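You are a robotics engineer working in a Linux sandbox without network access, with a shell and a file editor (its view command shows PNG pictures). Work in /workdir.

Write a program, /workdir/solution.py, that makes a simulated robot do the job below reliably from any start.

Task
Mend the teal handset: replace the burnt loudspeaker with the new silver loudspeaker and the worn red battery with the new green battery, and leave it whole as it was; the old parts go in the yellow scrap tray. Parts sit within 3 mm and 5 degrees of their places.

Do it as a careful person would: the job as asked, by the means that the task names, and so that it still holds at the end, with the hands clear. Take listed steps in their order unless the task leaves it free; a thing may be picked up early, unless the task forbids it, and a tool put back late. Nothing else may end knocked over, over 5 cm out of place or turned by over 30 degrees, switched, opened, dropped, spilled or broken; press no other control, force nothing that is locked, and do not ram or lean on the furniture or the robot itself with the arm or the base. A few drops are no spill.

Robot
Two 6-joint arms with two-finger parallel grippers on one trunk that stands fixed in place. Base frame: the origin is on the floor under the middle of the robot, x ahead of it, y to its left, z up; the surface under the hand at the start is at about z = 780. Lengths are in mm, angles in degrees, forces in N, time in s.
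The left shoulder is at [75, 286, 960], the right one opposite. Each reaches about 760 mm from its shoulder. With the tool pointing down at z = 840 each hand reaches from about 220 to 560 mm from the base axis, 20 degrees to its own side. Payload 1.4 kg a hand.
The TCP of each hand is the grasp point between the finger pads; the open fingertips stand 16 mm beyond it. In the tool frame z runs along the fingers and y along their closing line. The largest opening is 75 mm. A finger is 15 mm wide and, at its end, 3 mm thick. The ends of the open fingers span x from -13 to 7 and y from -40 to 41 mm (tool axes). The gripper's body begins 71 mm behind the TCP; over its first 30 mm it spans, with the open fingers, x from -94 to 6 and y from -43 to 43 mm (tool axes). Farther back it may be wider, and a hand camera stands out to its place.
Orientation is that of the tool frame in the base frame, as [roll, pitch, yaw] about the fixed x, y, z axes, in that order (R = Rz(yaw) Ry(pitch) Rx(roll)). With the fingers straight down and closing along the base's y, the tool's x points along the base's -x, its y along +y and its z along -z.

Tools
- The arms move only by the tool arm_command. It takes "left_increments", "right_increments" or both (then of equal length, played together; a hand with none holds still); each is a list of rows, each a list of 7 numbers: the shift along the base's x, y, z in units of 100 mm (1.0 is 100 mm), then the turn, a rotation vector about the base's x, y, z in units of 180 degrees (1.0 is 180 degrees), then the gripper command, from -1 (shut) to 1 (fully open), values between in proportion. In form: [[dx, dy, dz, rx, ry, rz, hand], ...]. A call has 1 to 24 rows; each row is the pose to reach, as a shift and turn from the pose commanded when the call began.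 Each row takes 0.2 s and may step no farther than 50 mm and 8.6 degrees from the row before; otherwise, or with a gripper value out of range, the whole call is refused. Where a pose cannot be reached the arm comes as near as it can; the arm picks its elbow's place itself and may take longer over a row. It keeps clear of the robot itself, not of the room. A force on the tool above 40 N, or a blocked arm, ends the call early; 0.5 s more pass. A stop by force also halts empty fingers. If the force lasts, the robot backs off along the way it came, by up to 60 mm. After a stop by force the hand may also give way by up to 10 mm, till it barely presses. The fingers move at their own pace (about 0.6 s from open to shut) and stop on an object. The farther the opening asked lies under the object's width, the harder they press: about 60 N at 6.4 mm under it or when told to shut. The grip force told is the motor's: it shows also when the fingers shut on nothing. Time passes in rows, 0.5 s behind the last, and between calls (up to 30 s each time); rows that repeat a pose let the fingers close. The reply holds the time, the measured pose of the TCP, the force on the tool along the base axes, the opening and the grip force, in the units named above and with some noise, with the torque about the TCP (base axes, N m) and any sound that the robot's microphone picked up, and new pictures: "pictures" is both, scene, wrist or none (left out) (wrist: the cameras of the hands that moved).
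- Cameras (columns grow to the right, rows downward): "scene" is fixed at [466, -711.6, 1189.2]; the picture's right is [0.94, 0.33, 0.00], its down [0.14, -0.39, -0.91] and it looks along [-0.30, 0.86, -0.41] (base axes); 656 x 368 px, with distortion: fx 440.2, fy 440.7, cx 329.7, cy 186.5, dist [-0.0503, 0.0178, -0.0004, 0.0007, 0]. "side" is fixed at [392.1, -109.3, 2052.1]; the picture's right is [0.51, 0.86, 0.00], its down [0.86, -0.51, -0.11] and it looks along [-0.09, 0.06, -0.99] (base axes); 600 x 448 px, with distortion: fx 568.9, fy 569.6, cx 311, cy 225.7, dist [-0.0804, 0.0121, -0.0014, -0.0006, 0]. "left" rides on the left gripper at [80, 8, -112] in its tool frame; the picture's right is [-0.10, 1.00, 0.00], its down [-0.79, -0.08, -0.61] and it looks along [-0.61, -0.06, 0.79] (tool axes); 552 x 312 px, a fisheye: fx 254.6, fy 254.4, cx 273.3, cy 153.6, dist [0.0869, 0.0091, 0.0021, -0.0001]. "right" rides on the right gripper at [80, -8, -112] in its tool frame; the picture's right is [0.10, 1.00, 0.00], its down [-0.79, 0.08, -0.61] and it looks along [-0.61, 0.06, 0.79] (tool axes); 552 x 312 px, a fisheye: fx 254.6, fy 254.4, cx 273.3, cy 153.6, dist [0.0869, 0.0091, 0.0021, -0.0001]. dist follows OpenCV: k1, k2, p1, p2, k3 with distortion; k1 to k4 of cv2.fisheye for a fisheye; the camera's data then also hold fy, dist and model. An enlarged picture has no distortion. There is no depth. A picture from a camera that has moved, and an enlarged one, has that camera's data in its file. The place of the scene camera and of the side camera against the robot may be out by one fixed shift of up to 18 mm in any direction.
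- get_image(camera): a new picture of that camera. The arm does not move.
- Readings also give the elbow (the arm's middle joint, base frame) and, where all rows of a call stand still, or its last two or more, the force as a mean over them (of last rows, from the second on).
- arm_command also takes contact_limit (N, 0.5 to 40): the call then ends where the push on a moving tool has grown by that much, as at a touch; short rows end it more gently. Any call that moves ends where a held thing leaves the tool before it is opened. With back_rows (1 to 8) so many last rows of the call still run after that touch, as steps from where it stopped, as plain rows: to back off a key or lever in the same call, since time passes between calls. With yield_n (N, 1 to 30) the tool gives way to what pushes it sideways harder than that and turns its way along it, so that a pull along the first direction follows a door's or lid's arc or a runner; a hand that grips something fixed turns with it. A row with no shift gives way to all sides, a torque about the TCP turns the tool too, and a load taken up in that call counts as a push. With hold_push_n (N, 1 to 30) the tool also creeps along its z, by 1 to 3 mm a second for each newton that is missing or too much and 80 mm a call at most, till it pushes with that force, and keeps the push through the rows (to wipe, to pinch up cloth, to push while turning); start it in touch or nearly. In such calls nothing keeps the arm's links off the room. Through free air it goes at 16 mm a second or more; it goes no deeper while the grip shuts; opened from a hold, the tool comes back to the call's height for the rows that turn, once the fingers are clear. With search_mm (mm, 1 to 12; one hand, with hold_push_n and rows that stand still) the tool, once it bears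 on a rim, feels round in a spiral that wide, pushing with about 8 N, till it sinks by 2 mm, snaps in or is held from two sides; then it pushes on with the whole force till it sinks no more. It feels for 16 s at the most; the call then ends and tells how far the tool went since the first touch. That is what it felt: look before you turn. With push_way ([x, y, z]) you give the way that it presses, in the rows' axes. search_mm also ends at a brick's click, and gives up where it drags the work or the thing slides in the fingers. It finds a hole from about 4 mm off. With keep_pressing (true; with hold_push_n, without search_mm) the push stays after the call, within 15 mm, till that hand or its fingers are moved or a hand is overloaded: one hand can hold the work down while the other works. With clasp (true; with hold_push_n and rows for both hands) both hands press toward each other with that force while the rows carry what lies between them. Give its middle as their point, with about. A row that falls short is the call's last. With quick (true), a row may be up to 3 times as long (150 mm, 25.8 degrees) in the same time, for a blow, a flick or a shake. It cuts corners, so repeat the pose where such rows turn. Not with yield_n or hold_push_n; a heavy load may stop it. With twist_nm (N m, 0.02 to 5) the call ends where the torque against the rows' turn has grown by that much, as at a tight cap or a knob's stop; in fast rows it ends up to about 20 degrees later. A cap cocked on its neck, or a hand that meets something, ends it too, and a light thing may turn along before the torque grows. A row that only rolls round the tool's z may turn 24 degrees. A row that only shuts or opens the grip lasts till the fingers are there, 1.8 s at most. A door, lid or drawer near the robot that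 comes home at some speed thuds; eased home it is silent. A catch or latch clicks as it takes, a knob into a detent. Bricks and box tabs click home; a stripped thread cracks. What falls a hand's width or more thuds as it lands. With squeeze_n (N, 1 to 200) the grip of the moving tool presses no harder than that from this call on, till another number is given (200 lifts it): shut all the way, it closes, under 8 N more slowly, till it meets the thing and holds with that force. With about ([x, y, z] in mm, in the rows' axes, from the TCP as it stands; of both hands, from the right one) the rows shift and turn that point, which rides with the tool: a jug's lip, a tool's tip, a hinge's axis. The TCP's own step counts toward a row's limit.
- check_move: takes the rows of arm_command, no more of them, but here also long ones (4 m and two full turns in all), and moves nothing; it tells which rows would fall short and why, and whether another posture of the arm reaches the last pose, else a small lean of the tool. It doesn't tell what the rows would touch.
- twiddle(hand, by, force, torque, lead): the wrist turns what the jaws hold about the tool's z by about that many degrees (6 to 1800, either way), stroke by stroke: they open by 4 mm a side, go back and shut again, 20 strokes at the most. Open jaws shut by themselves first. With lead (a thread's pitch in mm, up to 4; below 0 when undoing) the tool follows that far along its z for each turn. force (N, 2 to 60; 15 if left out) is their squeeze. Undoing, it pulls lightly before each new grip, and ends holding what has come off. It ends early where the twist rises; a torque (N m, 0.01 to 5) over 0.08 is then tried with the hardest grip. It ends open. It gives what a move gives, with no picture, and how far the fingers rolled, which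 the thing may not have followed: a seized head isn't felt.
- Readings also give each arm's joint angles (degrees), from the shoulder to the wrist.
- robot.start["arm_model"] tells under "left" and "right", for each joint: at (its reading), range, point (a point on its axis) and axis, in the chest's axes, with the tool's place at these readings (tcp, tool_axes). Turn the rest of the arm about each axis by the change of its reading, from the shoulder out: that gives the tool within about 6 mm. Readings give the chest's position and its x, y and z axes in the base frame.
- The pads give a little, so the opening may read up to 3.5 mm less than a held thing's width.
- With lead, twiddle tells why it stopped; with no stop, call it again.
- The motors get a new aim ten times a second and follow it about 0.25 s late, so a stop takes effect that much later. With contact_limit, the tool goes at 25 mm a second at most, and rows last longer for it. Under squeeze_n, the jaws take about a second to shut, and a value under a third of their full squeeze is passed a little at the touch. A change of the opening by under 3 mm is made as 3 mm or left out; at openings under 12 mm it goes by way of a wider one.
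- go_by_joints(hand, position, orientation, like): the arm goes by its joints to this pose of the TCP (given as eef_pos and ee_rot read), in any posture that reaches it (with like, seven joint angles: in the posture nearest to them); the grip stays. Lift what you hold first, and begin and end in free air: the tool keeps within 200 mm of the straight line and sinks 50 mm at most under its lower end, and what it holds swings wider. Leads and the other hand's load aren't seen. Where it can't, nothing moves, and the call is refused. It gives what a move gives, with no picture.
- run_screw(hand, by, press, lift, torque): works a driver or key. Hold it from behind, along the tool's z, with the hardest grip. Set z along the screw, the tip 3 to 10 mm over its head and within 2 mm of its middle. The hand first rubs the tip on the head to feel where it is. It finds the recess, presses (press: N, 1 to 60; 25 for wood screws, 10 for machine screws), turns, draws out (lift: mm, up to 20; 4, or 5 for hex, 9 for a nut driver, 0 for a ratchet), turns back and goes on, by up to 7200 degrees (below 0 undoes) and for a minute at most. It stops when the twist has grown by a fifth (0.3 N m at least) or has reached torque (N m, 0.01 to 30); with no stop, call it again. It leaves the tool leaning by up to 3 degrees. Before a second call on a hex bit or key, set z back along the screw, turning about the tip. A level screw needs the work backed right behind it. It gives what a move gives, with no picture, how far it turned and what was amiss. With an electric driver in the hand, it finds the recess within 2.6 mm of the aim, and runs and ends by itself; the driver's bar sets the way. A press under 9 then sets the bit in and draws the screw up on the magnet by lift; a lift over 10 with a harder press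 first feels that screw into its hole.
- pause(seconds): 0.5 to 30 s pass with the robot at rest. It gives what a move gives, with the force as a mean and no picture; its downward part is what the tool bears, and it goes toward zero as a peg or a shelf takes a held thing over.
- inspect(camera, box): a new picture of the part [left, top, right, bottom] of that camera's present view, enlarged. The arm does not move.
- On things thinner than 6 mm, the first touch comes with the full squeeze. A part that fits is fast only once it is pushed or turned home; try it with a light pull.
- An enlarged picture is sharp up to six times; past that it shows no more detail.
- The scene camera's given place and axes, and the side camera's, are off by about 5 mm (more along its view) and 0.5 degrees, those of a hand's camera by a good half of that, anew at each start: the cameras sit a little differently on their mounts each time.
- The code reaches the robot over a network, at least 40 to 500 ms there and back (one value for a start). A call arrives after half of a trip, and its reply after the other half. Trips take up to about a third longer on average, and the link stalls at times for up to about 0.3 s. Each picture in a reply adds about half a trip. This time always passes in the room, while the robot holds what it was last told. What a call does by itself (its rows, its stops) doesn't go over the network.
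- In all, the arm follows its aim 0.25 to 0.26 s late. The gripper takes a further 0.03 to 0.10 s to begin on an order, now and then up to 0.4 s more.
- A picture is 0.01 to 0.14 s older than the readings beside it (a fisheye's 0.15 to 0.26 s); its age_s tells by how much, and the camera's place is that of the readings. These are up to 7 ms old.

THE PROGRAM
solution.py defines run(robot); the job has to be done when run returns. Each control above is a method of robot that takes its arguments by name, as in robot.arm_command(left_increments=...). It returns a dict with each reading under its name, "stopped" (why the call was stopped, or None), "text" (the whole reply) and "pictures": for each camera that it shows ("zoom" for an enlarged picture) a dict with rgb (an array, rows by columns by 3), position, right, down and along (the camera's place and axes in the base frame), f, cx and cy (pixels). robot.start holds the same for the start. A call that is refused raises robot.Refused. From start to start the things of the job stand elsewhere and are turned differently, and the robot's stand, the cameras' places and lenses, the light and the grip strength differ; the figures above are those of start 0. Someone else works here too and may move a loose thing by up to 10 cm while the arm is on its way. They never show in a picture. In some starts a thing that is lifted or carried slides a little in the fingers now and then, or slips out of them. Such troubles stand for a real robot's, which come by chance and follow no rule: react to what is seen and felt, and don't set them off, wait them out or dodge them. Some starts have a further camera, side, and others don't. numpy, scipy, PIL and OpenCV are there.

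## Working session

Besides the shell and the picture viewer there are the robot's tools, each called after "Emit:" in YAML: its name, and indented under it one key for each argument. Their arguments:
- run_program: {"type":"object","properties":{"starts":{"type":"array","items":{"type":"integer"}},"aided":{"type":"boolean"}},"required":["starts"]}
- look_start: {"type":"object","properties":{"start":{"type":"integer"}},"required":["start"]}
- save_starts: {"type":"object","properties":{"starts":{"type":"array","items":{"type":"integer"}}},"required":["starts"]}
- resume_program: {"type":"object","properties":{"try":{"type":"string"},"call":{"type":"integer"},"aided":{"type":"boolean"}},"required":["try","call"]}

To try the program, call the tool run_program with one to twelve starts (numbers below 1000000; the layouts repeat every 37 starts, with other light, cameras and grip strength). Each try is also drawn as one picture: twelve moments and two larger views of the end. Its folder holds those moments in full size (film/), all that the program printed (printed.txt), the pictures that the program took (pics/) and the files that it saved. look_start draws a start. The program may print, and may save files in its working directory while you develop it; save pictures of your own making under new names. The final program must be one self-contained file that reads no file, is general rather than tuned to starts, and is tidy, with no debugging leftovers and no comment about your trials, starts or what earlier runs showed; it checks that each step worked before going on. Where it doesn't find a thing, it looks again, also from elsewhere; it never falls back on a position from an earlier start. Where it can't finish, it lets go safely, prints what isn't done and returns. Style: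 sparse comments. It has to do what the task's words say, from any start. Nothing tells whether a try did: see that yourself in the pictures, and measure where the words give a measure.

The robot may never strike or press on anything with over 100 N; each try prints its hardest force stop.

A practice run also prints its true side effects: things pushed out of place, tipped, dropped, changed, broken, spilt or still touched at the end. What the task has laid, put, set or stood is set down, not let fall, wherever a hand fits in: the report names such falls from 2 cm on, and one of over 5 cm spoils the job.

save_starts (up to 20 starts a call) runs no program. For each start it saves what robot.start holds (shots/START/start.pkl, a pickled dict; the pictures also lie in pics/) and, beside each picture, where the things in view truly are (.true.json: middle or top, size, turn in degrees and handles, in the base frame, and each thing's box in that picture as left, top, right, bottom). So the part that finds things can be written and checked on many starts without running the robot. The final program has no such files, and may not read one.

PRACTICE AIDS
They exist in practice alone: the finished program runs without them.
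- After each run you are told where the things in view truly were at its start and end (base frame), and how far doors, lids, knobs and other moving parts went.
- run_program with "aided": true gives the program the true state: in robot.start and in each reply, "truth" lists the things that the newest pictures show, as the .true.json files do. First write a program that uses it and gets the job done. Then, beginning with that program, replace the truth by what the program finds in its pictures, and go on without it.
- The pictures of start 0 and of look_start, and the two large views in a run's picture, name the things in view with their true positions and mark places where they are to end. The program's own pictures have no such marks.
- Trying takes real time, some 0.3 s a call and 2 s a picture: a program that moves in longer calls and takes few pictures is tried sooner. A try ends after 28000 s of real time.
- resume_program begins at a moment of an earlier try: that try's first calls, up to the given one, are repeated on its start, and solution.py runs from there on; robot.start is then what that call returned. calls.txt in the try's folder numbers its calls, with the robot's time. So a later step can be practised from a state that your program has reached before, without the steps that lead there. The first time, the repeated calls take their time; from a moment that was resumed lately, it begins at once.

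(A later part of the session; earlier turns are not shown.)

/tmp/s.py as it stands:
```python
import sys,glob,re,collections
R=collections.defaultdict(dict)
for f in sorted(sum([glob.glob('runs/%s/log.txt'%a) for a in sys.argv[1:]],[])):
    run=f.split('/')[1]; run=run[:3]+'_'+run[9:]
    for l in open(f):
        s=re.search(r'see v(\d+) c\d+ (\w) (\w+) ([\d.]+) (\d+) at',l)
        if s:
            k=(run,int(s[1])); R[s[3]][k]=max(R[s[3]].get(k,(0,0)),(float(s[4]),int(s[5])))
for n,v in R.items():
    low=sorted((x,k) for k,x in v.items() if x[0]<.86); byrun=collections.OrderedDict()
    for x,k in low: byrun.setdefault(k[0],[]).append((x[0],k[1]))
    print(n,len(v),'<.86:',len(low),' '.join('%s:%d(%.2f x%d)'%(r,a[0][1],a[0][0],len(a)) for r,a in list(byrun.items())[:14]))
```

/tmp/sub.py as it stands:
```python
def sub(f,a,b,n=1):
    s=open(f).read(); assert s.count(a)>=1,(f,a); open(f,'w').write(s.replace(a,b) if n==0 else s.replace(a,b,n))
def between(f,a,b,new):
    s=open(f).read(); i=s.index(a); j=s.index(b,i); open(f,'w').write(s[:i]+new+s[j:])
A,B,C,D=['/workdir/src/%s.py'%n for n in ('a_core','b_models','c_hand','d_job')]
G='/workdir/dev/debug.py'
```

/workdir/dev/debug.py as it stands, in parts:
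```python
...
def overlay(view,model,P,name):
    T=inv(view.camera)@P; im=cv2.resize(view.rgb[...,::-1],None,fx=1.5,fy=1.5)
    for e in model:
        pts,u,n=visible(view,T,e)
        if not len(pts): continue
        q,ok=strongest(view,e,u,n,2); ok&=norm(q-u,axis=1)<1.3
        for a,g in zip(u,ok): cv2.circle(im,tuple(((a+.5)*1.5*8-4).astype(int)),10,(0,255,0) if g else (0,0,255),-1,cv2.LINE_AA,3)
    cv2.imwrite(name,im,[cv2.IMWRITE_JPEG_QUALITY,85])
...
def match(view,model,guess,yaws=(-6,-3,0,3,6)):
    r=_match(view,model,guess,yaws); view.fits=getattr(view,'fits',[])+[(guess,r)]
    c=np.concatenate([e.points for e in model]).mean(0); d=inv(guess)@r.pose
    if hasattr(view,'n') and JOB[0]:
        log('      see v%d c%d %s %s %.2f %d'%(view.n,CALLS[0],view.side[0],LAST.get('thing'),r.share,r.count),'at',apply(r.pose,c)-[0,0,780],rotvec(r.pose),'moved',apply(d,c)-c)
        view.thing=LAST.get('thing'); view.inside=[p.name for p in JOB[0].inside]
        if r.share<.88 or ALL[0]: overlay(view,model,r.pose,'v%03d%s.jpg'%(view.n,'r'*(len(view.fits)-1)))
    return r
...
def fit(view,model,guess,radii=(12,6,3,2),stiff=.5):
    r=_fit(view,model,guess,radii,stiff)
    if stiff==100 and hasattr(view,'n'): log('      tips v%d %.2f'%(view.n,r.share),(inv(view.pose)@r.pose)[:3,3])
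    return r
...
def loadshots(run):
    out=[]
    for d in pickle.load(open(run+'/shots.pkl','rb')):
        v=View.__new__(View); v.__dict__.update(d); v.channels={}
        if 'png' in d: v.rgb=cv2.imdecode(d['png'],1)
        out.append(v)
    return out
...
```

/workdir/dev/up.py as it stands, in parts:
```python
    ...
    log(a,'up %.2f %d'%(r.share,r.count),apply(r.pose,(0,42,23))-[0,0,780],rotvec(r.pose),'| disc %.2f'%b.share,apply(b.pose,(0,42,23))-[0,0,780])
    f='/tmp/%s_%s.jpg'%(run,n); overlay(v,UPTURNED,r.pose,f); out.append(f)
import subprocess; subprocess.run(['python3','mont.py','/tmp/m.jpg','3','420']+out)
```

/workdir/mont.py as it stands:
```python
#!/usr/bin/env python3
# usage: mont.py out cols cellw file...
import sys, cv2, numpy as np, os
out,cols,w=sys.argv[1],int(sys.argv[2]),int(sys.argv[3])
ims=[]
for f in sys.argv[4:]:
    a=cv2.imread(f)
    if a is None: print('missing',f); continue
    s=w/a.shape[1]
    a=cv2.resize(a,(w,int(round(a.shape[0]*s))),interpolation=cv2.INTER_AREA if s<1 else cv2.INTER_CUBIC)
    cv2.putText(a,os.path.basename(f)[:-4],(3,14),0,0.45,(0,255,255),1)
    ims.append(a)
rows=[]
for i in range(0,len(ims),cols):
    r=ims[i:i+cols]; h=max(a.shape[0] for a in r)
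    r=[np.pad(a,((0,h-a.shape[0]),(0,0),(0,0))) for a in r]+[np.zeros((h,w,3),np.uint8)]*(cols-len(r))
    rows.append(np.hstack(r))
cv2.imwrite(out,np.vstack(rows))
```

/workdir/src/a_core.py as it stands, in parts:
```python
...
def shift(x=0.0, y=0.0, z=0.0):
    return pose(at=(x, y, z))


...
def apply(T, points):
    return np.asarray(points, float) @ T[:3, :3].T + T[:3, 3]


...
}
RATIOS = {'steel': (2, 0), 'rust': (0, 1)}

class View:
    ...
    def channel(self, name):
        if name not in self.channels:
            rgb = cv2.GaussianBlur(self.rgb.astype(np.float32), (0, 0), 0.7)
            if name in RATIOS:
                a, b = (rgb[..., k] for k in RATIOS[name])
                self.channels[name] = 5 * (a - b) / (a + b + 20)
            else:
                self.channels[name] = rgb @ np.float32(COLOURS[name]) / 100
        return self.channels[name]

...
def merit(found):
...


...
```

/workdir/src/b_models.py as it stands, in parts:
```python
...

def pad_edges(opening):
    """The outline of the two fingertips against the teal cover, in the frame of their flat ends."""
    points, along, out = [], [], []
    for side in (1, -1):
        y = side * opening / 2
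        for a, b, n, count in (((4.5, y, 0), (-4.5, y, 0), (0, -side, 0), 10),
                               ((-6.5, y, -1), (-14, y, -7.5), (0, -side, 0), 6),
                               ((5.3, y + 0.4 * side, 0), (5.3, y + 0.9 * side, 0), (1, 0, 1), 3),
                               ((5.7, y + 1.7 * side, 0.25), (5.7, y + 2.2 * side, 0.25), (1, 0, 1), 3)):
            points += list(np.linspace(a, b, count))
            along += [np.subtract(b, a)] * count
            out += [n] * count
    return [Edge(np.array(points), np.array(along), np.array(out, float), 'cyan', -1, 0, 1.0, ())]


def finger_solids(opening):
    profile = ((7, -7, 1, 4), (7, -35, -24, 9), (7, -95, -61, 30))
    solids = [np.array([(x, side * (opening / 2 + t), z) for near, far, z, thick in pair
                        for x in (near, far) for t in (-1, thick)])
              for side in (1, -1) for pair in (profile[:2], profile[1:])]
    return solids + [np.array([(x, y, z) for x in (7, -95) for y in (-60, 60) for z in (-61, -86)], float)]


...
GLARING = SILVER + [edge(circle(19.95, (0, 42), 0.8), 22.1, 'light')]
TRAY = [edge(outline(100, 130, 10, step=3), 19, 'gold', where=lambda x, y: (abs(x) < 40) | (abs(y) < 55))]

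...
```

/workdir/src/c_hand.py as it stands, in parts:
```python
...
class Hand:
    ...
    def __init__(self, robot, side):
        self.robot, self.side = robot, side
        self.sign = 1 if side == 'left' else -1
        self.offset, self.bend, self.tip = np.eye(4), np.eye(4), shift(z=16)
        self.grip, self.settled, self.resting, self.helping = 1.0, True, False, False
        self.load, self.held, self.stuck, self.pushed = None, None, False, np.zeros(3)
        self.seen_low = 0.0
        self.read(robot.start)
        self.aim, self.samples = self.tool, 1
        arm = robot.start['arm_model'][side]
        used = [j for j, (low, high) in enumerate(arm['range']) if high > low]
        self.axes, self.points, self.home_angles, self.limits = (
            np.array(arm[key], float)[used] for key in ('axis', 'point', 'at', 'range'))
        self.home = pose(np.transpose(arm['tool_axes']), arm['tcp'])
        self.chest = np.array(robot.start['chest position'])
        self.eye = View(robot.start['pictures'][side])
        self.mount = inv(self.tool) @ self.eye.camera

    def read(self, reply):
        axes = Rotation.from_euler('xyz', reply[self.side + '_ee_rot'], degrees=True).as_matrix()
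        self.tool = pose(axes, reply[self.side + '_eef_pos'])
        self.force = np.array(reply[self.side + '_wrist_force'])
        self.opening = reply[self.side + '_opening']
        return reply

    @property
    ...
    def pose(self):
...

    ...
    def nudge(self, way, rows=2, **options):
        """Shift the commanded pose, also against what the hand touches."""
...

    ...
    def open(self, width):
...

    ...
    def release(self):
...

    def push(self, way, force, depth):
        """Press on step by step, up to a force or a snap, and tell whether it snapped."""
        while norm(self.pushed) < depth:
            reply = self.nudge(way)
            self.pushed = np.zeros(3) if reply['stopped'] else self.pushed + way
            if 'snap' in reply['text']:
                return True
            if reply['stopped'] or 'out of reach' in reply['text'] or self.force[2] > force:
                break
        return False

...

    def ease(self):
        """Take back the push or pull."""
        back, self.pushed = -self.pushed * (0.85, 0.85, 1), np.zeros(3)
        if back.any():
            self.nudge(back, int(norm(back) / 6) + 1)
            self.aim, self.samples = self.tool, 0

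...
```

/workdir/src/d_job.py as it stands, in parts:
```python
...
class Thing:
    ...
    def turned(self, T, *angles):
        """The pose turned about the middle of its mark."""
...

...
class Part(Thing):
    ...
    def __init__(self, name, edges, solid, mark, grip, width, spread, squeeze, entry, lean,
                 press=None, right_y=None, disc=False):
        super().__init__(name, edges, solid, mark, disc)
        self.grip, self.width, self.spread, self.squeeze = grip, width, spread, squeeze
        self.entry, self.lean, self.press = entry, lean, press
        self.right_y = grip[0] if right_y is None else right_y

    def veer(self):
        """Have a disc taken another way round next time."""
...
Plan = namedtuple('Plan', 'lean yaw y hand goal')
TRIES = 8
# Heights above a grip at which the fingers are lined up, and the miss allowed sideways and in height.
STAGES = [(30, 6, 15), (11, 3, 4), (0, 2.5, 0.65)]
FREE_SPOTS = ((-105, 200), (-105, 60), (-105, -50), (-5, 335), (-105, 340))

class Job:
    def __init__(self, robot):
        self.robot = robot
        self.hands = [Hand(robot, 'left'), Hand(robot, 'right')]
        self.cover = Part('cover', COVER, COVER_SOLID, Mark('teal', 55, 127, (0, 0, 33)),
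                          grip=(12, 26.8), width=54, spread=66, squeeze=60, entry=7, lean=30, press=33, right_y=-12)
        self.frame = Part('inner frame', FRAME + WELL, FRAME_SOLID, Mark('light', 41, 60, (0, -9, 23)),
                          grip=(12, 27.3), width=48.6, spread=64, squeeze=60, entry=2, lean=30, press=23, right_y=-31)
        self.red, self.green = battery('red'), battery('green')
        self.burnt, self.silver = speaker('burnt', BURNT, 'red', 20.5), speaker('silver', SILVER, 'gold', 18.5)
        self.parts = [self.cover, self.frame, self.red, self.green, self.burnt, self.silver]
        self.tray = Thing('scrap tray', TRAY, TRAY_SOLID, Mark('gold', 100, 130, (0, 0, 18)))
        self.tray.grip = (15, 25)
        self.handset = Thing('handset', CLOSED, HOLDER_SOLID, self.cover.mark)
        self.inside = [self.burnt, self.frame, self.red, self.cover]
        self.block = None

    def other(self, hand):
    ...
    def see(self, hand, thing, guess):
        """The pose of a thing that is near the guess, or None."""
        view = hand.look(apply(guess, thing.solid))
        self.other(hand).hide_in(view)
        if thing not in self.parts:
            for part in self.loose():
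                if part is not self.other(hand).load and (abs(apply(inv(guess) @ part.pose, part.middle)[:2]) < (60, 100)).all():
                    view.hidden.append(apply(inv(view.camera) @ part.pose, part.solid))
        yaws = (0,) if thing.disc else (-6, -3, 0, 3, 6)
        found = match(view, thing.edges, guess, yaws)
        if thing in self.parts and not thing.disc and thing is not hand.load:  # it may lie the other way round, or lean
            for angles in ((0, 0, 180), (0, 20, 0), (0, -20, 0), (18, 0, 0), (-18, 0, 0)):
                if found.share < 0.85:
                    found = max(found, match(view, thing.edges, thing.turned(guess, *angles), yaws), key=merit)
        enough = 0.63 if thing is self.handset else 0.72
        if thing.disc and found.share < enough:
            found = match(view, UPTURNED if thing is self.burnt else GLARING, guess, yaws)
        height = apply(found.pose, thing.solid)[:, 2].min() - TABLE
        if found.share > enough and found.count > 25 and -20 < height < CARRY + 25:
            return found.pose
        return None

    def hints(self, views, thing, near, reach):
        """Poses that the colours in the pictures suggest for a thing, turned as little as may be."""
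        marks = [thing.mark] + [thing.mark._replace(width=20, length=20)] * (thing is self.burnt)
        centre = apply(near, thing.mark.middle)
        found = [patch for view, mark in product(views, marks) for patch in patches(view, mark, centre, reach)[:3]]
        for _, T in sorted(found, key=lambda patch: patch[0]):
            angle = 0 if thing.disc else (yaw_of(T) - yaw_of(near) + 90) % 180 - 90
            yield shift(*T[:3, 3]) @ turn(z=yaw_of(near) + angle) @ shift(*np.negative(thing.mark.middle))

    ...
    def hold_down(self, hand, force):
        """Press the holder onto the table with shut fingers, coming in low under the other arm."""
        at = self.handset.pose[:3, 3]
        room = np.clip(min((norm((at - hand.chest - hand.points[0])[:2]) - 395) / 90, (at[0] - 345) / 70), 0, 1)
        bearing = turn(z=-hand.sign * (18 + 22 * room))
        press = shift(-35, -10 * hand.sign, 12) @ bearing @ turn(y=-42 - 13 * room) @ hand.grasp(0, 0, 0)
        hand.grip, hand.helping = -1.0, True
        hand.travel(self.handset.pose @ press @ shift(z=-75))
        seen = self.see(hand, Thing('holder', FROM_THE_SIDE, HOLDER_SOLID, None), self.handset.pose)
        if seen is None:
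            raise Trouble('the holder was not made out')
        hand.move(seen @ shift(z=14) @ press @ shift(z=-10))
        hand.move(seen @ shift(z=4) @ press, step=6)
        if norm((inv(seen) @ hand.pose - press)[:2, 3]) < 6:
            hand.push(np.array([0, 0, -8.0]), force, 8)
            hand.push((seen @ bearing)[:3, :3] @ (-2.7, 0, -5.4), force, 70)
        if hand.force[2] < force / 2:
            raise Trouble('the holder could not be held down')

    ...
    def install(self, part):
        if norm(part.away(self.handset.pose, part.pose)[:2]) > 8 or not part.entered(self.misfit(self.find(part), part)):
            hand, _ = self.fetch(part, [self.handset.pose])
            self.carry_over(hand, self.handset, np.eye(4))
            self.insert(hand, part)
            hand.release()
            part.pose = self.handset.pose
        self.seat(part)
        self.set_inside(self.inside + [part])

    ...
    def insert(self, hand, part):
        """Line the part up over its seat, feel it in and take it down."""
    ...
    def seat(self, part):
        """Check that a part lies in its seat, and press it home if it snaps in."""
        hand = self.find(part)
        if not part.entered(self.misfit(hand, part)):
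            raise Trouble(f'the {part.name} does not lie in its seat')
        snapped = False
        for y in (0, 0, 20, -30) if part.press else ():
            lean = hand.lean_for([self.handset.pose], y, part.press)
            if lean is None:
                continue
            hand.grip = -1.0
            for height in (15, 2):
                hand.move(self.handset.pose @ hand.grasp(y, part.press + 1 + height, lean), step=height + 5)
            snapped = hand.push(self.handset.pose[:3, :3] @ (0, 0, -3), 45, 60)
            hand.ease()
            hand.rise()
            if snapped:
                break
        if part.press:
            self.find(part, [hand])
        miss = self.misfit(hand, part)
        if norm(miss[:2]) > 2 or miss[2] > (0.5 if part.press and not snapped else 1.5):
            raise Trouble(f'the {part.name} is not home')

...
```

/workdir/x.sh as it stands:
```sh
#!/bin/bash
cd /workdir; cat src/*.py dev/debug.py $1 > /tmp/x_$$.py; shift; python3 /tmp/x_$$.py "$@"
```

```bash
cd /workdir && grep -n "STEP 7" -A95 runs/052_start82/log.txt | cut -c1-180 | grep -v pause | head -70; grep -n -B6 -A3 "force on the tool\|stopped.*force" runs/052_start83/log.txt | cut -c1-260 | grep -v pause | head -60
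```

```text
225:STEP 7 call 182
226-  * let_go c182
227-  * discard c182 burnt loudspeaker 38
228-  * take c182 burnt loudspeaker left lean 8 yaw 0
229-  * find c182 handset 
230-        c183 l t263 n4 [103.9 -60.4  17.3] -> [512.5  64.1 101.4] F [-3.9  1.8  0.4] op 74.6 q42/73
232-      see v37 c185 l handset 0.96 586 at [512.43  60.69  17.2 ] [0.26 0.32 2.8 ] moved [ 1.04  2.91 -0.11]
233-        c186 l t266 n2 [ -0.9  31.7 -35.7] -> [511.   95.4  65.8] F [-6.2  2.9  0. ] op 33.3 q38/78
235-      see v38 c188 l handset 0.95 407 at [512.89  58.46  17.85] [ 0.43 -0.17  2.09] moved [ 0.35 -2.25  0.66]
236-        c189 l t270 n2 [  0.4  -2.  -18.6] -> [509.3  93.4  45.6] F [ 3.2 -1.5  0.5] op 33.3 q44/72
238-      see v39 c191 l handset 0.99 286 at [512.77  58.52  18.01] [ 0.4  -0.3   2.07] moved [-0.11  0.07  0.16]
239-        c192 l t273 n3 [  0.6   0.3 -10.6] -> [510.9  93.2  37.4] F [0.1 0.8 1. ] op 33.3 q44/71
241-      see v40 c194 l handset 1.00 267 at [512.72  58.97  17.6 ] [ 0.4  -0.21  2.12] moved [-0.03  0.44 -0.42]
242-        c195 l t276 n1 [ 0.1  0.7 -1.1] -> [511.1  93.8  36.3] F [0.9 0.2 0.4] op 33.3 q44/71
244-      see v41 c197 l handset 1.00 266 at [513.15  59.27  17.78] [ 0.39 -0.22  2.18] moved [0.44 0.29 0.17]
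245-        c198 l t279 n1 [ 0.4  0.5 -0.3] -> [511.1  94.4  34.4] F [ 0.5 -0.7  1.1] op 33.3 q45/70
247-      see v42 c200 l handset 1.00 255 at [513.22  58.55  17.89] [ 0.36 -0.3   2.11] moved [ 0.05 -0.72  0.11]
248-        c201 l t282 n1 [ 0.4 -0.6  0.4] -> [511.1  94.   34.5] F [-4.4  2.6 -0.6] op 33.3 q45/71
251-      see v43 c204 l handset 1.00 261 at [513.    58.27  17.92] [ 0.33 -0.28  2.12] moved [-0.23 -0.27  0.04]
252-        c205 l t288 n3 [0. 0. 0.] -> [511.4  93.9  35.2] F [ 2.9 -0.5  1.2] op 18.7 q44/71
253-        c206 l t289 n2 [0. 0. 0.] -> [511.5  94.   35.3] F [ 1.2 -0.8 -0.2] op 22.7 q44/71
254-        c207 l t291 n3 [ 0.   0.  -1.5] -> [511.4  94.6  34.2] F [ 2.4 -1.3  2.6] op 22.7 q45/70
255-        c208 l t292 n3 [ 0.   0.  -1.5] -> [511.3  94.3  34.1] F [-0.5  0.4  3. ] op 22.7 q44/71
256-        c209 l t294 n3 [ 0.   0.  -1.5] -> [511.6  94.8  33.4] F [ 3.3 -1.3  6.5] op 22.6 q44/71
257-        c210 l t296 n3 [0. 0. 0.] -> [511.1  95.1  33.7] F [-3.4  1.1  6.3] op 18.7 q46/70
258-        c211 l t297 n2 [-0.  -0.   4.5] -> [512.2  94.5  36. ] F [-4.5  1.5  0.1] op 18.7 q45/70
259-        c212 l t298 n3 [ 0.  -0.  23.3] -> [512.   93.3  57.4] F [-3.   1.7 -1.3] op 18.7 q40/75
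261-      see v44 c214 l burnt_loudspeaker 1.00 56 at [512.28  95.04  46.37] [ 0.9  -0.36  2.02] moved [-0.28  1.41 -0.69]
262-  * carry_over c214 left scrap tray 
263-        c215 l t303 n10 [ -5.4 186.6   2.5] -> [506.4 281.7  59. ] F [-3.1 -0.8  0.2] op 18.7 q72/64
265-      see v45 c217 l burnt_loudspeaker 1.00 56 at [506.71 282.84  47.69] [-1.08 -0.91  2.16] moved [-0.07 -0.27 -0.06]
266-      see v46 c218 l scrap_tray 0.92 68 at [502.22 256.85  38.1 ] [-0.58 -0.77  2.44] moved [-5.09 13.06 18.93]
267-  * lay c218 left 
268-        c219 l t307 n1 [-6.  12.7  0.6] -> [500.2 293.5  60. ] F [-3.2  0.2  0.2] op 18.7 q74/64
270-        c221 l t310 n2 [  0.2  -0.1 -10.2] -> [500.6 293.2  52.6] F [0.2 0.5 0.9] op 18.7 q76/62
272-        c223 l t314 n13 [  0.   0. -24.] -> [501.4 292.9  30. ] F [0.3 0.1 3. ] op 18.6 q78/58
273-        c224 l t316 n13 [  0.   0. -24.] -> [500.4 292.3  25.8] F [1.3 0.3 1. ] op 18.7 q78/57  > stopped in row 5 (left hand): touch
274-        c225 l t318 n13 [  0.   0. -24.] -> [500.5 292.8  25.7] F [ 1.  -0.4  1. ] op 18.7 q78/57  > stopped in row 4 (left hand): touch
275-        c226 l t320 n2 [0. 0. 0.] -> [500.5 292.8  25.7] F [ 0.9 -0.2  0.3] op 32.6 q78/57
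276-        c227 l t321 n3 [ 0.  -0.  57.8] -> [500.7 294.   81.2] F [-3.9  0.  -0.5] op 32.6 q71/67
278-  * find c228 scrap tray
279-        c229 l t324 n2 [  0.9 -24.8  16.3] -> [501.8 267.3  99.4] F [-2.5  0.3  0. ] op 75.0 q64/74
281-      see v47 c231 l scrap_tray 0.97 108 at [508.67 246.2   20.  ] [-1.69 -1.51  2.51] moved [  5.75 -10.73 -18.3 ]
282-  * find c231 burnt loudspeaker 
283-        c232 l t327 n1 [-1.  23.1 -0.9] -> [501.2 291.9  98. ] F [ 3.5 -0.9  0.6] op 75.0 q65/74
285-      see v48 c234 l burnt_loudspeaker 0.50 28 at [498.23 298.8   22.94] [-0.36 -1.49  2.28] moved [-2.14  4.67  8.71]
286-      see v48 c234 l burnt_loudspeaker 0.18 10 at [501.73 297.12   9.2 ] [-0.74 -1.02  2.27] moved [ 1.04  3.05 -2.82]
287-      see v50 c236 l burnt_loudspeaker 0.38 21 at [513.02 234.29  19.45] [ 1.39 -0.15  2.28] moved [  9.87 -21.63   4.51]
288-      see v50 c236 l burnt_loudspeaker 0.27 15 at [497.74 238.53 -15.22] [ 0.83 -0.74  2.28] moved [ -5.22 -16.79 -27.86]
289-      see v51 c237 l burnt_loudspeaker 0.48 27 at [512.99 229.78  -2.6 ] [ 1.41 -0.61  2.27] moved [  5.02 -14.17 -17.53]
290-      see v51 c237 l burnt_loudspeaker 0.25 14 at [522.6  251.62   8.15] [-0.48  0.41  2.28] moved [15.48  7.28 -4.48]
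291-      see v52 c238 l burnt_loudspeaker 0.38 21 at [516.43 223.07 -12.68] [-2.19 -0.77  2.29] moved [ 12.32 -33.76 -27.61]
292-      see v52 c238 l burnt_loudspeaker 0.27 15 at [522.52 251.56   8.04] [-0.18  0.11  2.28] moved [19.53 -5.53 -4.6 ]
293-      see v53 c239 l burnt_loudspeaker 0.43 24 at [498.78 300.97  28.27] [ 0.24 -0.43  2.28] moved [-2.74  6.62 13.33]
294-      see v53 c239 l burnt_loudspeaker 0.20 11 at [502.11 302.07  20.9 ] [0.51 0.05 2.28] moved [0.64 7.59 8.26]
295-      see v54 c240 l burnt_loudspeaker 0.38 21 at [499.32 302.93  33.18] [-0.01  0.1   2.28] moved [-2.3   8.39 18.25]
296-      see v54 c240 l burnt_loudspeaker 0.20 11 at [501.76 296.59   8.07] [0.06 0.02 2.28] moved [-0.11  1.95 -4.57]
297-      see v55 c241 l burnt_loudspeaker 0.34 19 at [550.36 297.4   15.14] [0.28 0.23 2.28] moved [13.28 -2.06  0.21]
298-      see v55 c241 l burnt_loudspeaker 0.16 9 at [542.25 308.5   38.36] [-0.4   0.08  2.27] moved [ 5.61  9.35 25.72]
299-        c244 l t337 n3 [  1.6 -73.6  -0. ] -> [502.3 218.8  98.5] F [-2.4  0.5  0. ] op 75.0 q58/76
301-      see v56 c246 l burnt_loudspeaker 0.41 23 at [501.43 221.31  27.87] [-0.54 -0.44  2.28] moved [-1.32  0.9  12.94]
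302-      see v56 c246 l burnt_loudspeaker 0.29 16 at [495.95 202.64  -8.95] [ 0.28 -0.04  2.28] moved [ -7.54 -17.55 -21.59]
303-      see v58 c248 l burnt_loudspeaker 0.35 16 at [529.37 249.84  59.16] [ 0.25 -0.37  2.28] moved [16.44 -6.81 44.23]
304-      see v58 c248 l burnt_loudspeaker 0.34 19 at [519.21 252.03  -0.07] [ 0.17 -0.74  2.28] moved [  6.38  -4.21 -12.7 ]
305-      see v59 c249 l burnt_loudspeaker 0.45 25 at [508.93 236.17  -5.04] [ 0.36 -0.04  2.28] moved [  5.9   -6.21 -19.98]
306-      see v59 c249 l burnt_loudspeaker 0.34 19 at [519.23 251.97  -0.35] [ 0.07 -0.27  2.28] moved [ 16.82   9.17 -12.98]
307-      see v60 c250 l burnt_loudspeaker 0.38 21 at [510.59 228.36   5.94] [-0.43  0.01  2.28] moved [-3.13 -5.57 -9.  ]
308-      see v60 c250 l burnt_loudspeaker 0.34 19 at [516.67 240.82  31.82] [-0.11 -0.22  2.28] moved [ 3.44  6.64 19.18]
309-      see v61 c251 l burnt_loudspeaker 0.41 23 at [501.48 221.96  29.33] [-0.86  0.14  2.28] moved [ -0.78 -10.06  14.4 ]
310-      see v61 c251 l burnt_loudspeaker 0.27 15 at [505.64 233.64   6.45] [ 0.09 -0.16  2.28] moved [ 3.84  1.44 -6.18]
580-        c461 l t444 n3 [-0. -0. -3.] -> [360.5 101.7  45.2] F [ 0.9 -2.5 20.7] op 0.0 q97/51
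581-        c462 l t445 n3 [-0. -0. -3.] -> [360.5 102.   44.5] F [-4.1 -2.9 24.4] op 0.0 q97/51
582-        c463 l t446 n3 [-0. -0. -3.] -> [358.9 102.6  43.2] F [-2.4 -2.8 26.5] op 0.0 q97/51
583-        c464 l t447 n3 [-0. -0. -3.] -> [358.3 103.8  41. ] F [-1.1 -3.7 28.3] op 0.0 q97/51
584-        c465 l t448 n3 [-0. -0. -3.] -> [357.7 104.1  39.6] F [-1.5 -4.4 31.5] op 0.0 q98/50
585-        c466 l t450 n3 [-0. -0. -3.] -> [357.6 104.2  38.9] F [-1.2 -3.8 36.6] op 0.0 q98/50
586:        c467 l t450 n3 [-0. -0. -3.] -> [360.3 103.   45.6] F [-1.4 -1.6 17.1] op 0.7 q97/51  > stopped in row 3 (left hand): the force on the tool passed its limit at 44 N (the readings are from after the stop); the commanded pose is now the measured one
587-        c468 l t452 n2 [ 0.   0.  38.8] -> [358.2 104.9  75.6] F [-0.7  0.1 -1.3] op 0.0 q94/58
589-        c470 l t453 n1 [  1.6  -3.8 -11.3] -> [359.7 100.   66.1] F [ 1.2 -0.6  0.1] op 0.0 q95/55
--
597-        c478 l t463 n3 [-0. -0. -3.] -> [360.  102.2  45.6] F [-0.6 -2.5 17.5] op 0.0 q97/51
598-        c479 l t464 n3 [-0. -0. -3.] -> [359.6 102.3  44.8] F [-0.4 -3.4 22.7] op 0.0 q97/51
599-        c480 l t465 n3 [-0. -0. -3.] -> [358.8 103.3  43.6] F [-2.3 -2.  26.8] op 0.0 q98/51
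600-        c481 l t466 n3 [-0. -0. -3.] -> [357.8 104.2  41.9] F [-1.6 -3.2 29.6] op 0.0 q98/51
601-        c482 l t467 n3 [-0. -0. -3.] -> [357.2 104.5  39.5] F [-2.2 -4.1 31.9] op 0.0 q98/50
602-        c483 l t468 n3 [-0. -0. -3.] -> [356.9 104.7  38.9] F [-2.1 -5.2 38. ] op 0.0 q98/50
603:        c484 l t470 n3 [-0. -0. -3.] -> [359.9 102.7  45.7] F [-1.4 -2.5 15.4] op 0.0 q98/50  > stopped in row 2 (left hand): the force on the tool passed its limit at 43 N (the readings are from after the stop); the commanded pose is now the measured one
604-        c485 l t470 n2 [ 0.   0.  38.6] -> [358.5 104.4  76.7] F [-0.9  1.5 -1.3] op 0.0 q94/58
606-        c487 l t473 n2 [  2.4  16.5 -12.8] -> [359.4 121.3  63.3] F [ 3.  -2.   0.4] op 0.0 q99/53
--
614-        c495 l t482 n3 [-0. -0. -3.] -> [359.9 121.6  45.2] F [ 0.7 -2.8 19.9] op 0.0 q101/50
615-        c496 l t483 n3 [-0. -0. -3.] -> [359.9 121.9  44.7] F [-2.7 -3.2 24. ] op 0.0 q101/49
616-        c497 l t484 n3 [-0. -0. -3.] -> [358.6 122.7  43.5] F [-2.2 -3.  26.8] op 0.0 q101/50
617-        c498 l t485 n3 [-0. -0. -3.] -> [357.6 123.9  41.2] F [-1.6 -4.8 28.7] op 0.0 q101/49
618-        c499 l t487 n3 [-0. -0. -3.] -> [357.3 123.8  39.5] F [-3.3 -3.7 31.4] op 0.0 q101/49
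619-        c500 l t488 n3 [-0. -0. -3.] -> [357.  124.1  38.8] F [-4.5 -4.8 37.5] op 0.0 q101/49
620:        c501 l t489 n3 [-0. -0. -3.] -> [359.8 122.4  45.5] F [-0.4 -3.1 16.3] op 0.0 q101/50  > stopped in row 2 (left hand): the force on the tool passed its limit at 42 N (the readings are from after the stop); the commanded pose is now the measured one
621-        c502 l t490 n2 [ 0.   0.  38.9] -> [357.8 125.   75.7] F [-0.7 -0.6 -1.6] op 0.0 q98/56
623-        c504 l t492 n3 [  0.2 -53.7 -11.5] -> [358.6  71.4  65.8] F [ 0.9 -1.7  0. ] op 0.0 q89/57
--
632-        c513 l t502 n3 [-0. -0. -3.] -> [358.7  72.2  45.2] F [ 0.2 -3.9 20.8] op 0.0 q92/53
633-        c514 l t504 n3 [-0. -0. -3.] -> [357.6  73.2  44.3] F [-0.6 -2.2 23.9] op 0.0 q92/53
634-        c515 l t505 n3 [-0. -0. -3.] -> [357.1  73.8  43.3] F [-0.7 -4.5 28.5] op 0.0 q92/53
635-        c516 l t506 n3 [-0. -0. -3.] -> [356.3  74.5  41.2] F [-2.  -3.8 29. ] op 0.0 q92/52
636-        c517 l t507 n3 [-0. -0. -3.] -> [356.1  74.9  39.1] F [-1.1 -4.9 32.4] op 0.0 q92/52
637-        c518 l t508 n3 [-0. -0. -3.] -> [356.   74.9  38.6] F [-1.4 -4.7 36.6] op 0.0 q92/52
638:        c519 l t510 n3 [-0. -0. -3.] -> [358.7  72.9  45.7] F [-0.2 -1.4 15.6] op 0.0 q92/52  > stopped in row 2 (left hand): the force on the tool passed its limit at 43 N (the readings are from after the stop); the commanded pose is now the measured one
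639-        c520 l t510 n2 [ 0.   0.  38.6] -> [355.8  75.4  75. ] F [ 0.8  0.2 -1.6] op 0.0 q89/59
641-  * find c521 cover 
```

```bash
cd /workdir && sed -n 540,580p runs/052_start83/log.txt | cut -c1-170 | grep -v pause; sed -n 641,655p runs/052_start83/log.txt | cut -c1-170 | grep -v pause; cat > dev/ov.py <<'EOF'
# overlays: x.sh dev/ov.py cols cellw run:n:MODEL ...
out=[]; C={}
for a in sys.argv[3:]:
    run,n,m=a.split(':'); run=run.replace('_','_start')
    if run not in C: C[run]=loadshots('runs/'+run)
    v=C[run][int(n)]; f='/tmp/%s_%s.jpg'%(run,n); out.append(f); overlay(v,eval(m),v.fits[0][1][0],f)
import subprocess; subprocess.run(['python3','mont.py','/tmp/m.jpg']+sys.argv[1:3]+out)
EOF
./x.sh dev/ov.py 3 620 052_82:46:TRAY 052_82:47:TRAY 052_82:48:BURNT
```

```text
      see v119 c430 l cover 1.00 132 at [351.22 107.21  48.01] [-0.16  0.24 -3.56] moved [-0.12 -0.1   0.03]
      see v120 c431 l handset 0.99 144 at [347.09 101.95  19.87] [-0.24  0.24 -3.59] moved [-1.89 -0.39 -0.43]
  * insert c431 left cover
        c432 l t418 n1 [-1.6  0.  -3. ] -> [360.8 112.   56.9] F [-0.1 -0.4  1.5] op 54.0 q97/53
      see v121 c434 l cover 0.99 129 at [350.24 107.38  45.73] [-0.13  0.38 -3.61] moved [-0.06  0.04  0.25]
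      see v122 c435 l handset 0.99 142 at [347.05 101.75  20.02] [-0.22  0.19 -3.59] moved [-0.03 -0.21  0.14]
    misfit cover [ 0.34  0.31 16.61  0.08  0.19 -0.01] F [ 0.3 -0.1  0.4] held [ 0.14 11.5  25.68]
        c436 l t421 n2 [-0.2 -0.3 -6.3] -> [360.1 111.7  50.5] F [-0.9  0.5  0.9] op 54.0 q98/52
      see v123 c438 l cover 0.99 130 at [349.63 107.38  39.22] [-0.21  0.35 -3.62] moved [-0.04  0.3  -0.02]
      see v124 c439 l handset 0.97 140 at [347.22 102.08  19.91] [-0.4   0.06 -3.54] moved [ 0.15  0.34 -0.11]
    misfit cover [-0.36 -0.1  10.22  0.18  0.29 -0.07] F [-0.2  0.2  0.2] held [ 0.19 11.21 25.7 ]
        c440 l t424 n6 [-0.  -0.1 -7.7] -> [360.2 111.9  43.1] F [ 0.4  0.6 -0.5] op 54.0 q99/50
      see v125 c442 l cover 0.99 131 at [349.72 107.14  31.91] [-0.15  0.31 -3.58] moved [-0.   -0.45 -0.02]
      see v126 c443 l handset 0.99 135 at [347.1  101.94  19.91] [-0.25  0.04 -3.57] moved [-0.12 -0.14  0.01]
    misfit cover [-0.12 -0.11  2.89  0.09  0.28 -0.01] F [ 0.3 -0.3  0.1] held [ 0.18 11.65 25.71]
        c444 l t427 n5 [ 0.  0. -5.] -> [360.3 111.6  40.8] F [-0.6  1.3  7.1] op 54.0 q99/50
        c445 l t428 n2 [0. 0. 0.] -> [359.7 112.5  37.4] F [-1.5  1.1  0.6] op 65.9 q99/49  > heard: snap
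        c446 l t429 n2 [-0.5  0.8 46.8] -> [358.9 113.9  82.8] F [ 1.3 -1.1 -0.9] op 65.9 q95/58
  * seat c447 cover
  * find c447 cover
        c448 l t431 n1 [ 0.5 -0.7 15.5] -> [359.9 112.   98.4] F [-0.4  0.3 -0.8] op 75.1 q93/61
      see v127 c450 l cover 0.97 223 at [350.02 107.53  29.55] [-0.38  0.09 -3.57] moved [0.16 0.3  0.53]
      see v128 c451 l cover 0.97 222 at [350.45 107.66  29.58] [-0.4   0.1  -3.52] moved [0.41 0.16 0.03]
      see v129 c452 l handset 1.00 185 at [347.7  102.13  20.6 ] [-0.39  0.17 -3.4 ] moved [0.59 0.22 0.68]
    misfit cover [-0.03  0.21 -0.11 -0.01 -0.06 -0.12] F [ 0.   0.2 -1.4]  
        c453 l t434 n2 [  0.  -11.3 -34.8] -> [360.7 101.   65.8] F [0.1 0.2 1.5] op 0.0 q95/55
        c455 l t436 n2 [ -0.3  -0.1 -13.5] -> [360.9 100.7  51.7] F [ 0.3 -0.1  1.1] op 0.0 q96/52
        c457 l t439 n3 [-0. -0. -3.] -> [360.8 100.4  48.5] F [0.6 0.6 1.3] op 0.0 q96/52
        c458 l t440 n3 [-0. -0. -3.] -> [360.6 100.3  47. ] F [-1.5  1.8  4.6] op 0.0 q96/52
        c459 l t441 n3 [-0. -0. -3.] -> [360.5 100.6  46.5] F [ 1.9 -2.1  8.6] op 0.0 q96/51
        c460 l t442 n3 [-0. -0. -3.] -> [360.7 101.3  45.9] F [ 1.5 -2.8 14.6] op 0.0 q97/51
        c461 l t444 n3 [-0. -0. -3.] -> [360.5 101.7  45.2] F [ 0.9 -2.5 20.7] op 0.0 q97/51
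  * find c521 cover 
        c522 l t513 n1 [0.  0.  9.5] -> [356.3  74.2  85.5] F [-0.7  0.1 -0.7] op 74.7 q87/61
        c524 l t515 n2 [ 4.5 37.8 14.4] -> [361.7 112.4 100.9] F [ 3.3 -1.4 -0.4] op 74.7 q92/62
      see v130 c526 l cover 0.96 221 at [350.33 107.87  29.32] [-0.38  0.17 -3.53] moved [-0.13  0.2  -0.26]
      see v131 c527 l cover 0.96 220 at [350.35 107.88  29.32] [-0.38  0.17 -3.53] moved [ 0.02  0.01 -0.  ]
      see v132 c528 l handset 1.00 187 at [347.67 102.51  20.22] [-0.39  0.18 -3.41] moved [-0.05  0.38 -0.38]
    misfit cover [-0.09  0.05  0.01  0.01 -0.   -0.12] F [ 1.5 -0.7  0.2]  
STEP 12 call 528
  * let_go c528
  * discard c528 red battery -15
  * find c528 scrap tray
        c529 l t518 n6 [ -3.8 191.9  -0.5] -> [354.5 302.2 100.6] F [ 3.6  0.  -1.1] op 74.7 q114/56
```

View /tmp/m.jpg

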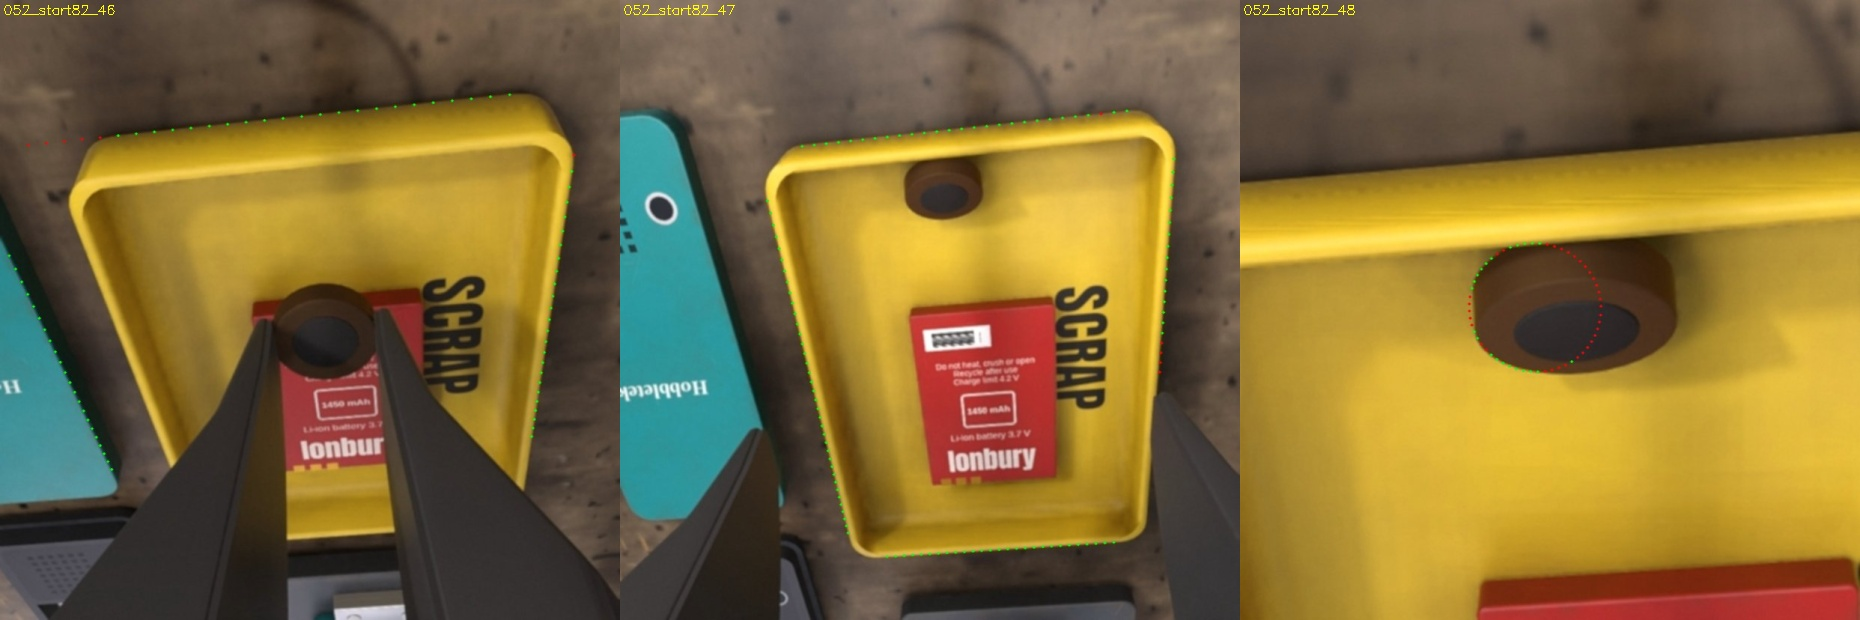

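```bash
cd /workdir && rm -rf src_old3 && cp -r src src_old3 && cat > /tmp/e.py <<'EOF'
exec(open('/tmp/sub.py').read())
sub(A,"RATIOS = {'steel': (2, 0), 'rust': (0, 1)}","# One of red, green and blue against another, and the value under which all counts as the same.\nRATIOS = {'steel': (2, 0, -5), 'rust': (0, 1, -5), 'yellow': (1, 2, 1.3)}")
sub(A,"""                a, b = (rgb[..., k] for k in RATIOS[name])
                self.channels[name] = 5 * (a - b) / (a + b + 20)""","""                a, b = (rgb[..., k] for k in RATIOS[name][:2])
                self.channels[name] = np.maximum(5 * (a - b) / (a + b + 20), RATIOS[name][2])""")
sub(B,"19, 'gold', where","19, 'yellow', where")
sub(B,"""def pad_edges(""",'''def off_centre(edges, x):
    """The model of a handset in its holder, with the holder's edges so far to the side."""
    return [e._replace(points=e.points + (x, 0, 0)) for e in edges[:4]] + edges[4:]


def pad_edges(''')
between(D,"        yaws = (0,) if thing.disc","    def hints(",'''        found = self.match_handset(view, guess) if thing is self.handset else self.match_thing(view, thing, guess, hand)
        height = apply(found.pose, thing.solid)[:, 2].min() - TABLE
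        if found.share > (0.63 if thing is self.handset else CLEAR) and found.count > 25 and -20 < height < CARRY + 25:
            return found.pose
        return None

    def match_handset(self, view, guess):
        """The best fit of the handset, which can slide sideways between the holder's jaws."""
        found = match(view, off_centre(self.handset.edges, self.aside), guess, YAWS)
        if 0.4 < found.share < 0.9:
            fits = {x: fit(view, off_centre(self.handset.edges, x), found.pose @ shift(x=(self.aside - x) / 2), (16, 8, 3, 2))
                    for x in np.arange(-5, 5.1, 0.5)}
            best = max(fits, key=lambda x: merit(fits[x]))
            if fits[best].share > max(0.8, found.share + 0.07):
                self.aside, found = best, fits[best]
        return found

    def match_thing(self, view, thing, guess, hand):
        """The best fit of a thing; a loose part may lean or lie the other way round."""
        yaws = (0,) if thing.disc else YAWS
        found = match(view, thing.edges, guess, yaws)
        if thing.disc and found.share < CLEAR:
            found = match(view, UPTURNED if thing is self.burnt else GLARING, guess, yaws)
        if thing in self.parts and thing is not hand.load:
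            tilt, enough = (32, CLEAR) if thing.disc else (19, 0.85)
            for angles in ((0, 0, 180), (0, tilt, 0), (0, -tilt, 0), (tilt, 0, 0), (-tilt, 0, 0)):
                if found.share < enough:
                    found = max(found, match(view, thing.edges, thing.turned(guess, *angles), yaws), key=lambda f: f.share if thing.disc else merit(f))
        return found

''')
sub(D,"TRIES = 8\n","TRIES = 8\nYAWS = (-6, -3, 0, 3, 6)\nCLEAR = 0.72\n")
sub(D,"        self.block = None\n","        self.block, self.aside = None, 0.0\n")
# snaps
sub(C,"""        self.seen_low = 0.0
        self.read""","""        self.seen_low, self.snapped = 0.0, False
        self.read""")
sub(C,"""        self.opening = reply[self.side + '_opening']
""","""        self.opening = reply[self.side + '_opening']
        self.snapped |= 'snap' in reply['text']
""")
between(C,"    def push(self","    def ease(",'''    def strain(self, way):
        """Shift the commanded pose against something, keeping count of how far."""
        reply = self.nudge(way)
        self.pushed = np.zeros(3) if reply['stopped'] else self.pushed + way
        return reply

    def push(self, way, force, depth):
        """Press on step by step, up to a force or a snap, and tell whether it snapped."""
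        self.snapped = False
        while norm(self.pushed) < depth and not self.snapped:
            reply = self.strain(way)
            if reply['stopped'] or 'out of reach' in reply['text'] or self.force[2] > force:
                break
        return self.snapped

    def bear_down(self, ahead, force):
        """Press down with leaning fingers, drawing back so that they do not skid ahead."""
        for _ in range(14):
            thrust, enough = -self.force @ ahead, self.force[2] > force
            if (enough and thrust < 6) or norm(self.pushed) > 70:
                break
            self.strain(-ahead * (2.7 + 0.4 * np.clip(thrust - 2, 0, 10)) - (0, 0, 0 if enough else 5.4))

    def pull(self, force):
        """Pull upwards step by step, up to a force, and tell whether the load came free."""
        start = self.pose[2, 3]
        while self.stuck and self.pushed[2] < 40 and self.pose[2, 3] < start + 9:
            reply = self.strain((0, 0, 2.5))
            if 'pop' in reply['text'] or (self.pose[2, 3] > start + 5 and abs(self.force[2]) < 5):
                self.stuck, self.pushed = False, np.zeros(3)
            elif reply['stopped'] or -self.force[2] > force:
                break
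        self.ease()
        return not self.stuck

''')
sub(D,"hand.push((seen @ bearing)[:3, :3] @ (-2.7, 0, -5.4), force, 70)","hand.bear_down((seen @ bearing)[:3, 0], force)")
sub(D,"shift(-35, -10 * hand.sign, 12)","shift(-36.5, -10 * hand.sign, 12)")
sub(D,"""        self.right_y = grip[0] if right_y is None else right_y
""","""        self.right_y = grip[0] if right_y is None else right_y
        self.snapped = False
""")
sub(D,"""            self.insert(hand, part)
            hand.release()
            part.pose = self.handset.pose
""","""            hand.snapped = False
            self.insert(hand, part)
            hand.release()
            part.pose, part.snapped = self.handset.pose, hand.snapped
""")
sub(D,"        snapped = False\n        for y in","        for y in")
sub(D,"snapped = hand.push(self.handset.pose[:3, :3] @ (0, 0, -3), 45, 60)","part.snapped |= hand.push(self.handset.pose[:3, :3] @ (0, 0, -3), 25 if part.snapped else 45, 60)")
sub(D,"            if snapped:\n","            if part.snapped:\n")
sub(D,"if part.press and not snapped else","if part.press and not part.snapped else")
EOF
python3 /tmp/e.py; cat x.sh; cat dev/reg.py | head -40; grep -h -B1 -A4 "^  \* seat" runs/05[12]*/log.txt | grep -c . ; for f in runs/05[12]*/log.txt; do grep -A9 "^  \* seat.*\(cover\|frame\)" $f | grep -m2 misfit | awk '{printf "%s | ", $0}' | sed 's/F \[[^]]*\]//g; s/    misfit//g'; echo; done
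```

```text
#!/bin/bash
cd /workdir; cat src/*.py dev/debug.py $1 > /tmp/x_$$.py; shift; python3 /tmp/x_$$.py "$@"
# regression of match over saved views: x.sh dev/reg.py 'glob' [thing]
import glob,multiprocessing as mp
class R: start=pickle.load(open('/workdir/shots/0/start.pkl','rb'))
J=Job(R); JOB[0]=None
P={p.name.replace(' ','_'):p for p in J.parts+[J.tray,J.handset]}; P['holder']=Thing('holder',FROM_THE_SIDE,HOLDER_SOLID,None)
def modelof(v):
    J.set_inside([P[n.replace(' ','_')] for n in v.inside]); return P[v.thing]
def one(d):
    out=[]
    for v in loadshots(d):
        if getattr(v,'fits',None) and hasattr(v,'thing') and (len(sys.argv)<3 or sys.argv[2] in v.thing):
            t=modelof(v); g,(p,s,c)=v.fits[0]; t0=time.process_time()
            r=_match(v,t.edges,g,(-6,-3,0,3,6) if t.ends else (0,))
            out.append((d[5:],v.n,v.thing,s,c,r.share,r.count,t.away(p,r.pose),time.process_time()-t0))
    return out
if 1:
    with mp.Pool(4) as pool: O=sum(pool.map(one,sorted(d for d in glob.glob('runs/'+sys.argv[1]) if os.path.exists(d+'/shots.pkl'))),[])
    builtins.print(len(O),'old ok',sum(o[3]>.72 for o in O),'new ok',sum(o[5]>.72 for o in O),'time',np.mean([o[8] for o in O]),max(o[8] for o in O))
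    for o in O:
        if (o[3]>.72)!=(o[5]>.72) or (o[5]>.72 and norm(o[7][:3])>1.2): builtins.print(o[0],o[1],o[2],'%.2f %d -> %.2f %d'%o[3:7],o[7])
461
 inner frame [-0.17  0.06  1.14 -0.14 -0.33  0.18]    |  cover [-0.4  -0.28  1.16 -0.2  -0.23 -0.24]    | 
 inner frame [ 0.12 -0.15  0.71 -0.13 -0.06  0.03]    |  cover [ 0.04  0.27  1.37 -0.31 -0.04 -0.21]    | 
 inner frame [-0.28  0.19  0.96 -0.03 -0.01  0.02]    |  cover [-0.26 -0.15  1.24 -0.26 -0.19 -0.08]    | 
 inner frame [ 0.24 -0.02  1.17  0.31 -0.31 -0.06]    |  cover [ 0.18  0.01  0.94 -0.02  0.08 -0.04]    | 
 inner frame [-0.02  0.28  1.45  0.04 -0.29  0.14]    |  cover [ 0.06  0.35  1.44 -0.07 -0.11  0.07]    | 
 inner frame [ 0.05  0.22  1.17  0.02 -0.13  0.05]    |  cover [-0.01 -0.15  1.14 -0.12  0.07  0.07]    | 
 inner frame [-0.33 -0.49  0.99  0.06 -0.54  0.28]    |  cover [-0.06  0.06  1.12 -0.16 -0.59 -0.04]    | 
 inner frame [ 0.14 -0.17  0.95 -0.12 -0.14 -0.04]    |  cover [-0.1  -0.24  1.17 -0.34 -0.21 -0.13]    | 
 cover [0.23 0.24 1.33 0.12 0.16 0.26]    | 
 cover [ 0.05 -0.04  1.3  -0.37 -0.17 -0.26]    | 
 inner frame [ 1.51  0.15  1.21  0.03 -0.28  0.29]    | 
 inner frame [-0.02  0.21  1.49  0.   -0.38  0.89]    |  cover [-0.38  0.34  1.38 -0.12 -0.25  0.16]    | 
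 inner frame [ 0.06 -0.02  1.33  0.11 -0.1  -0.03]    |  cover [ 0.23  0.04  1.25  0.02  0.14 -0.24]    | 
 inner frame [ 0.09  0.11  1.03 -0.07 -0.27  0.37]    | 
 inner frame [-0.36  0.09  1.28  0.02 -0.25 -0.35]    |  cover [-0.03  0.21 -0.11 -0.01 -0.06 -0.12]    | 
 inner frame [ 0.33  0.17  1.19 -0.16 -0.29  0.18]    |  cover [ 0.07 -0.01  1.03 -0.28  0.02 -0.16]    | 
```

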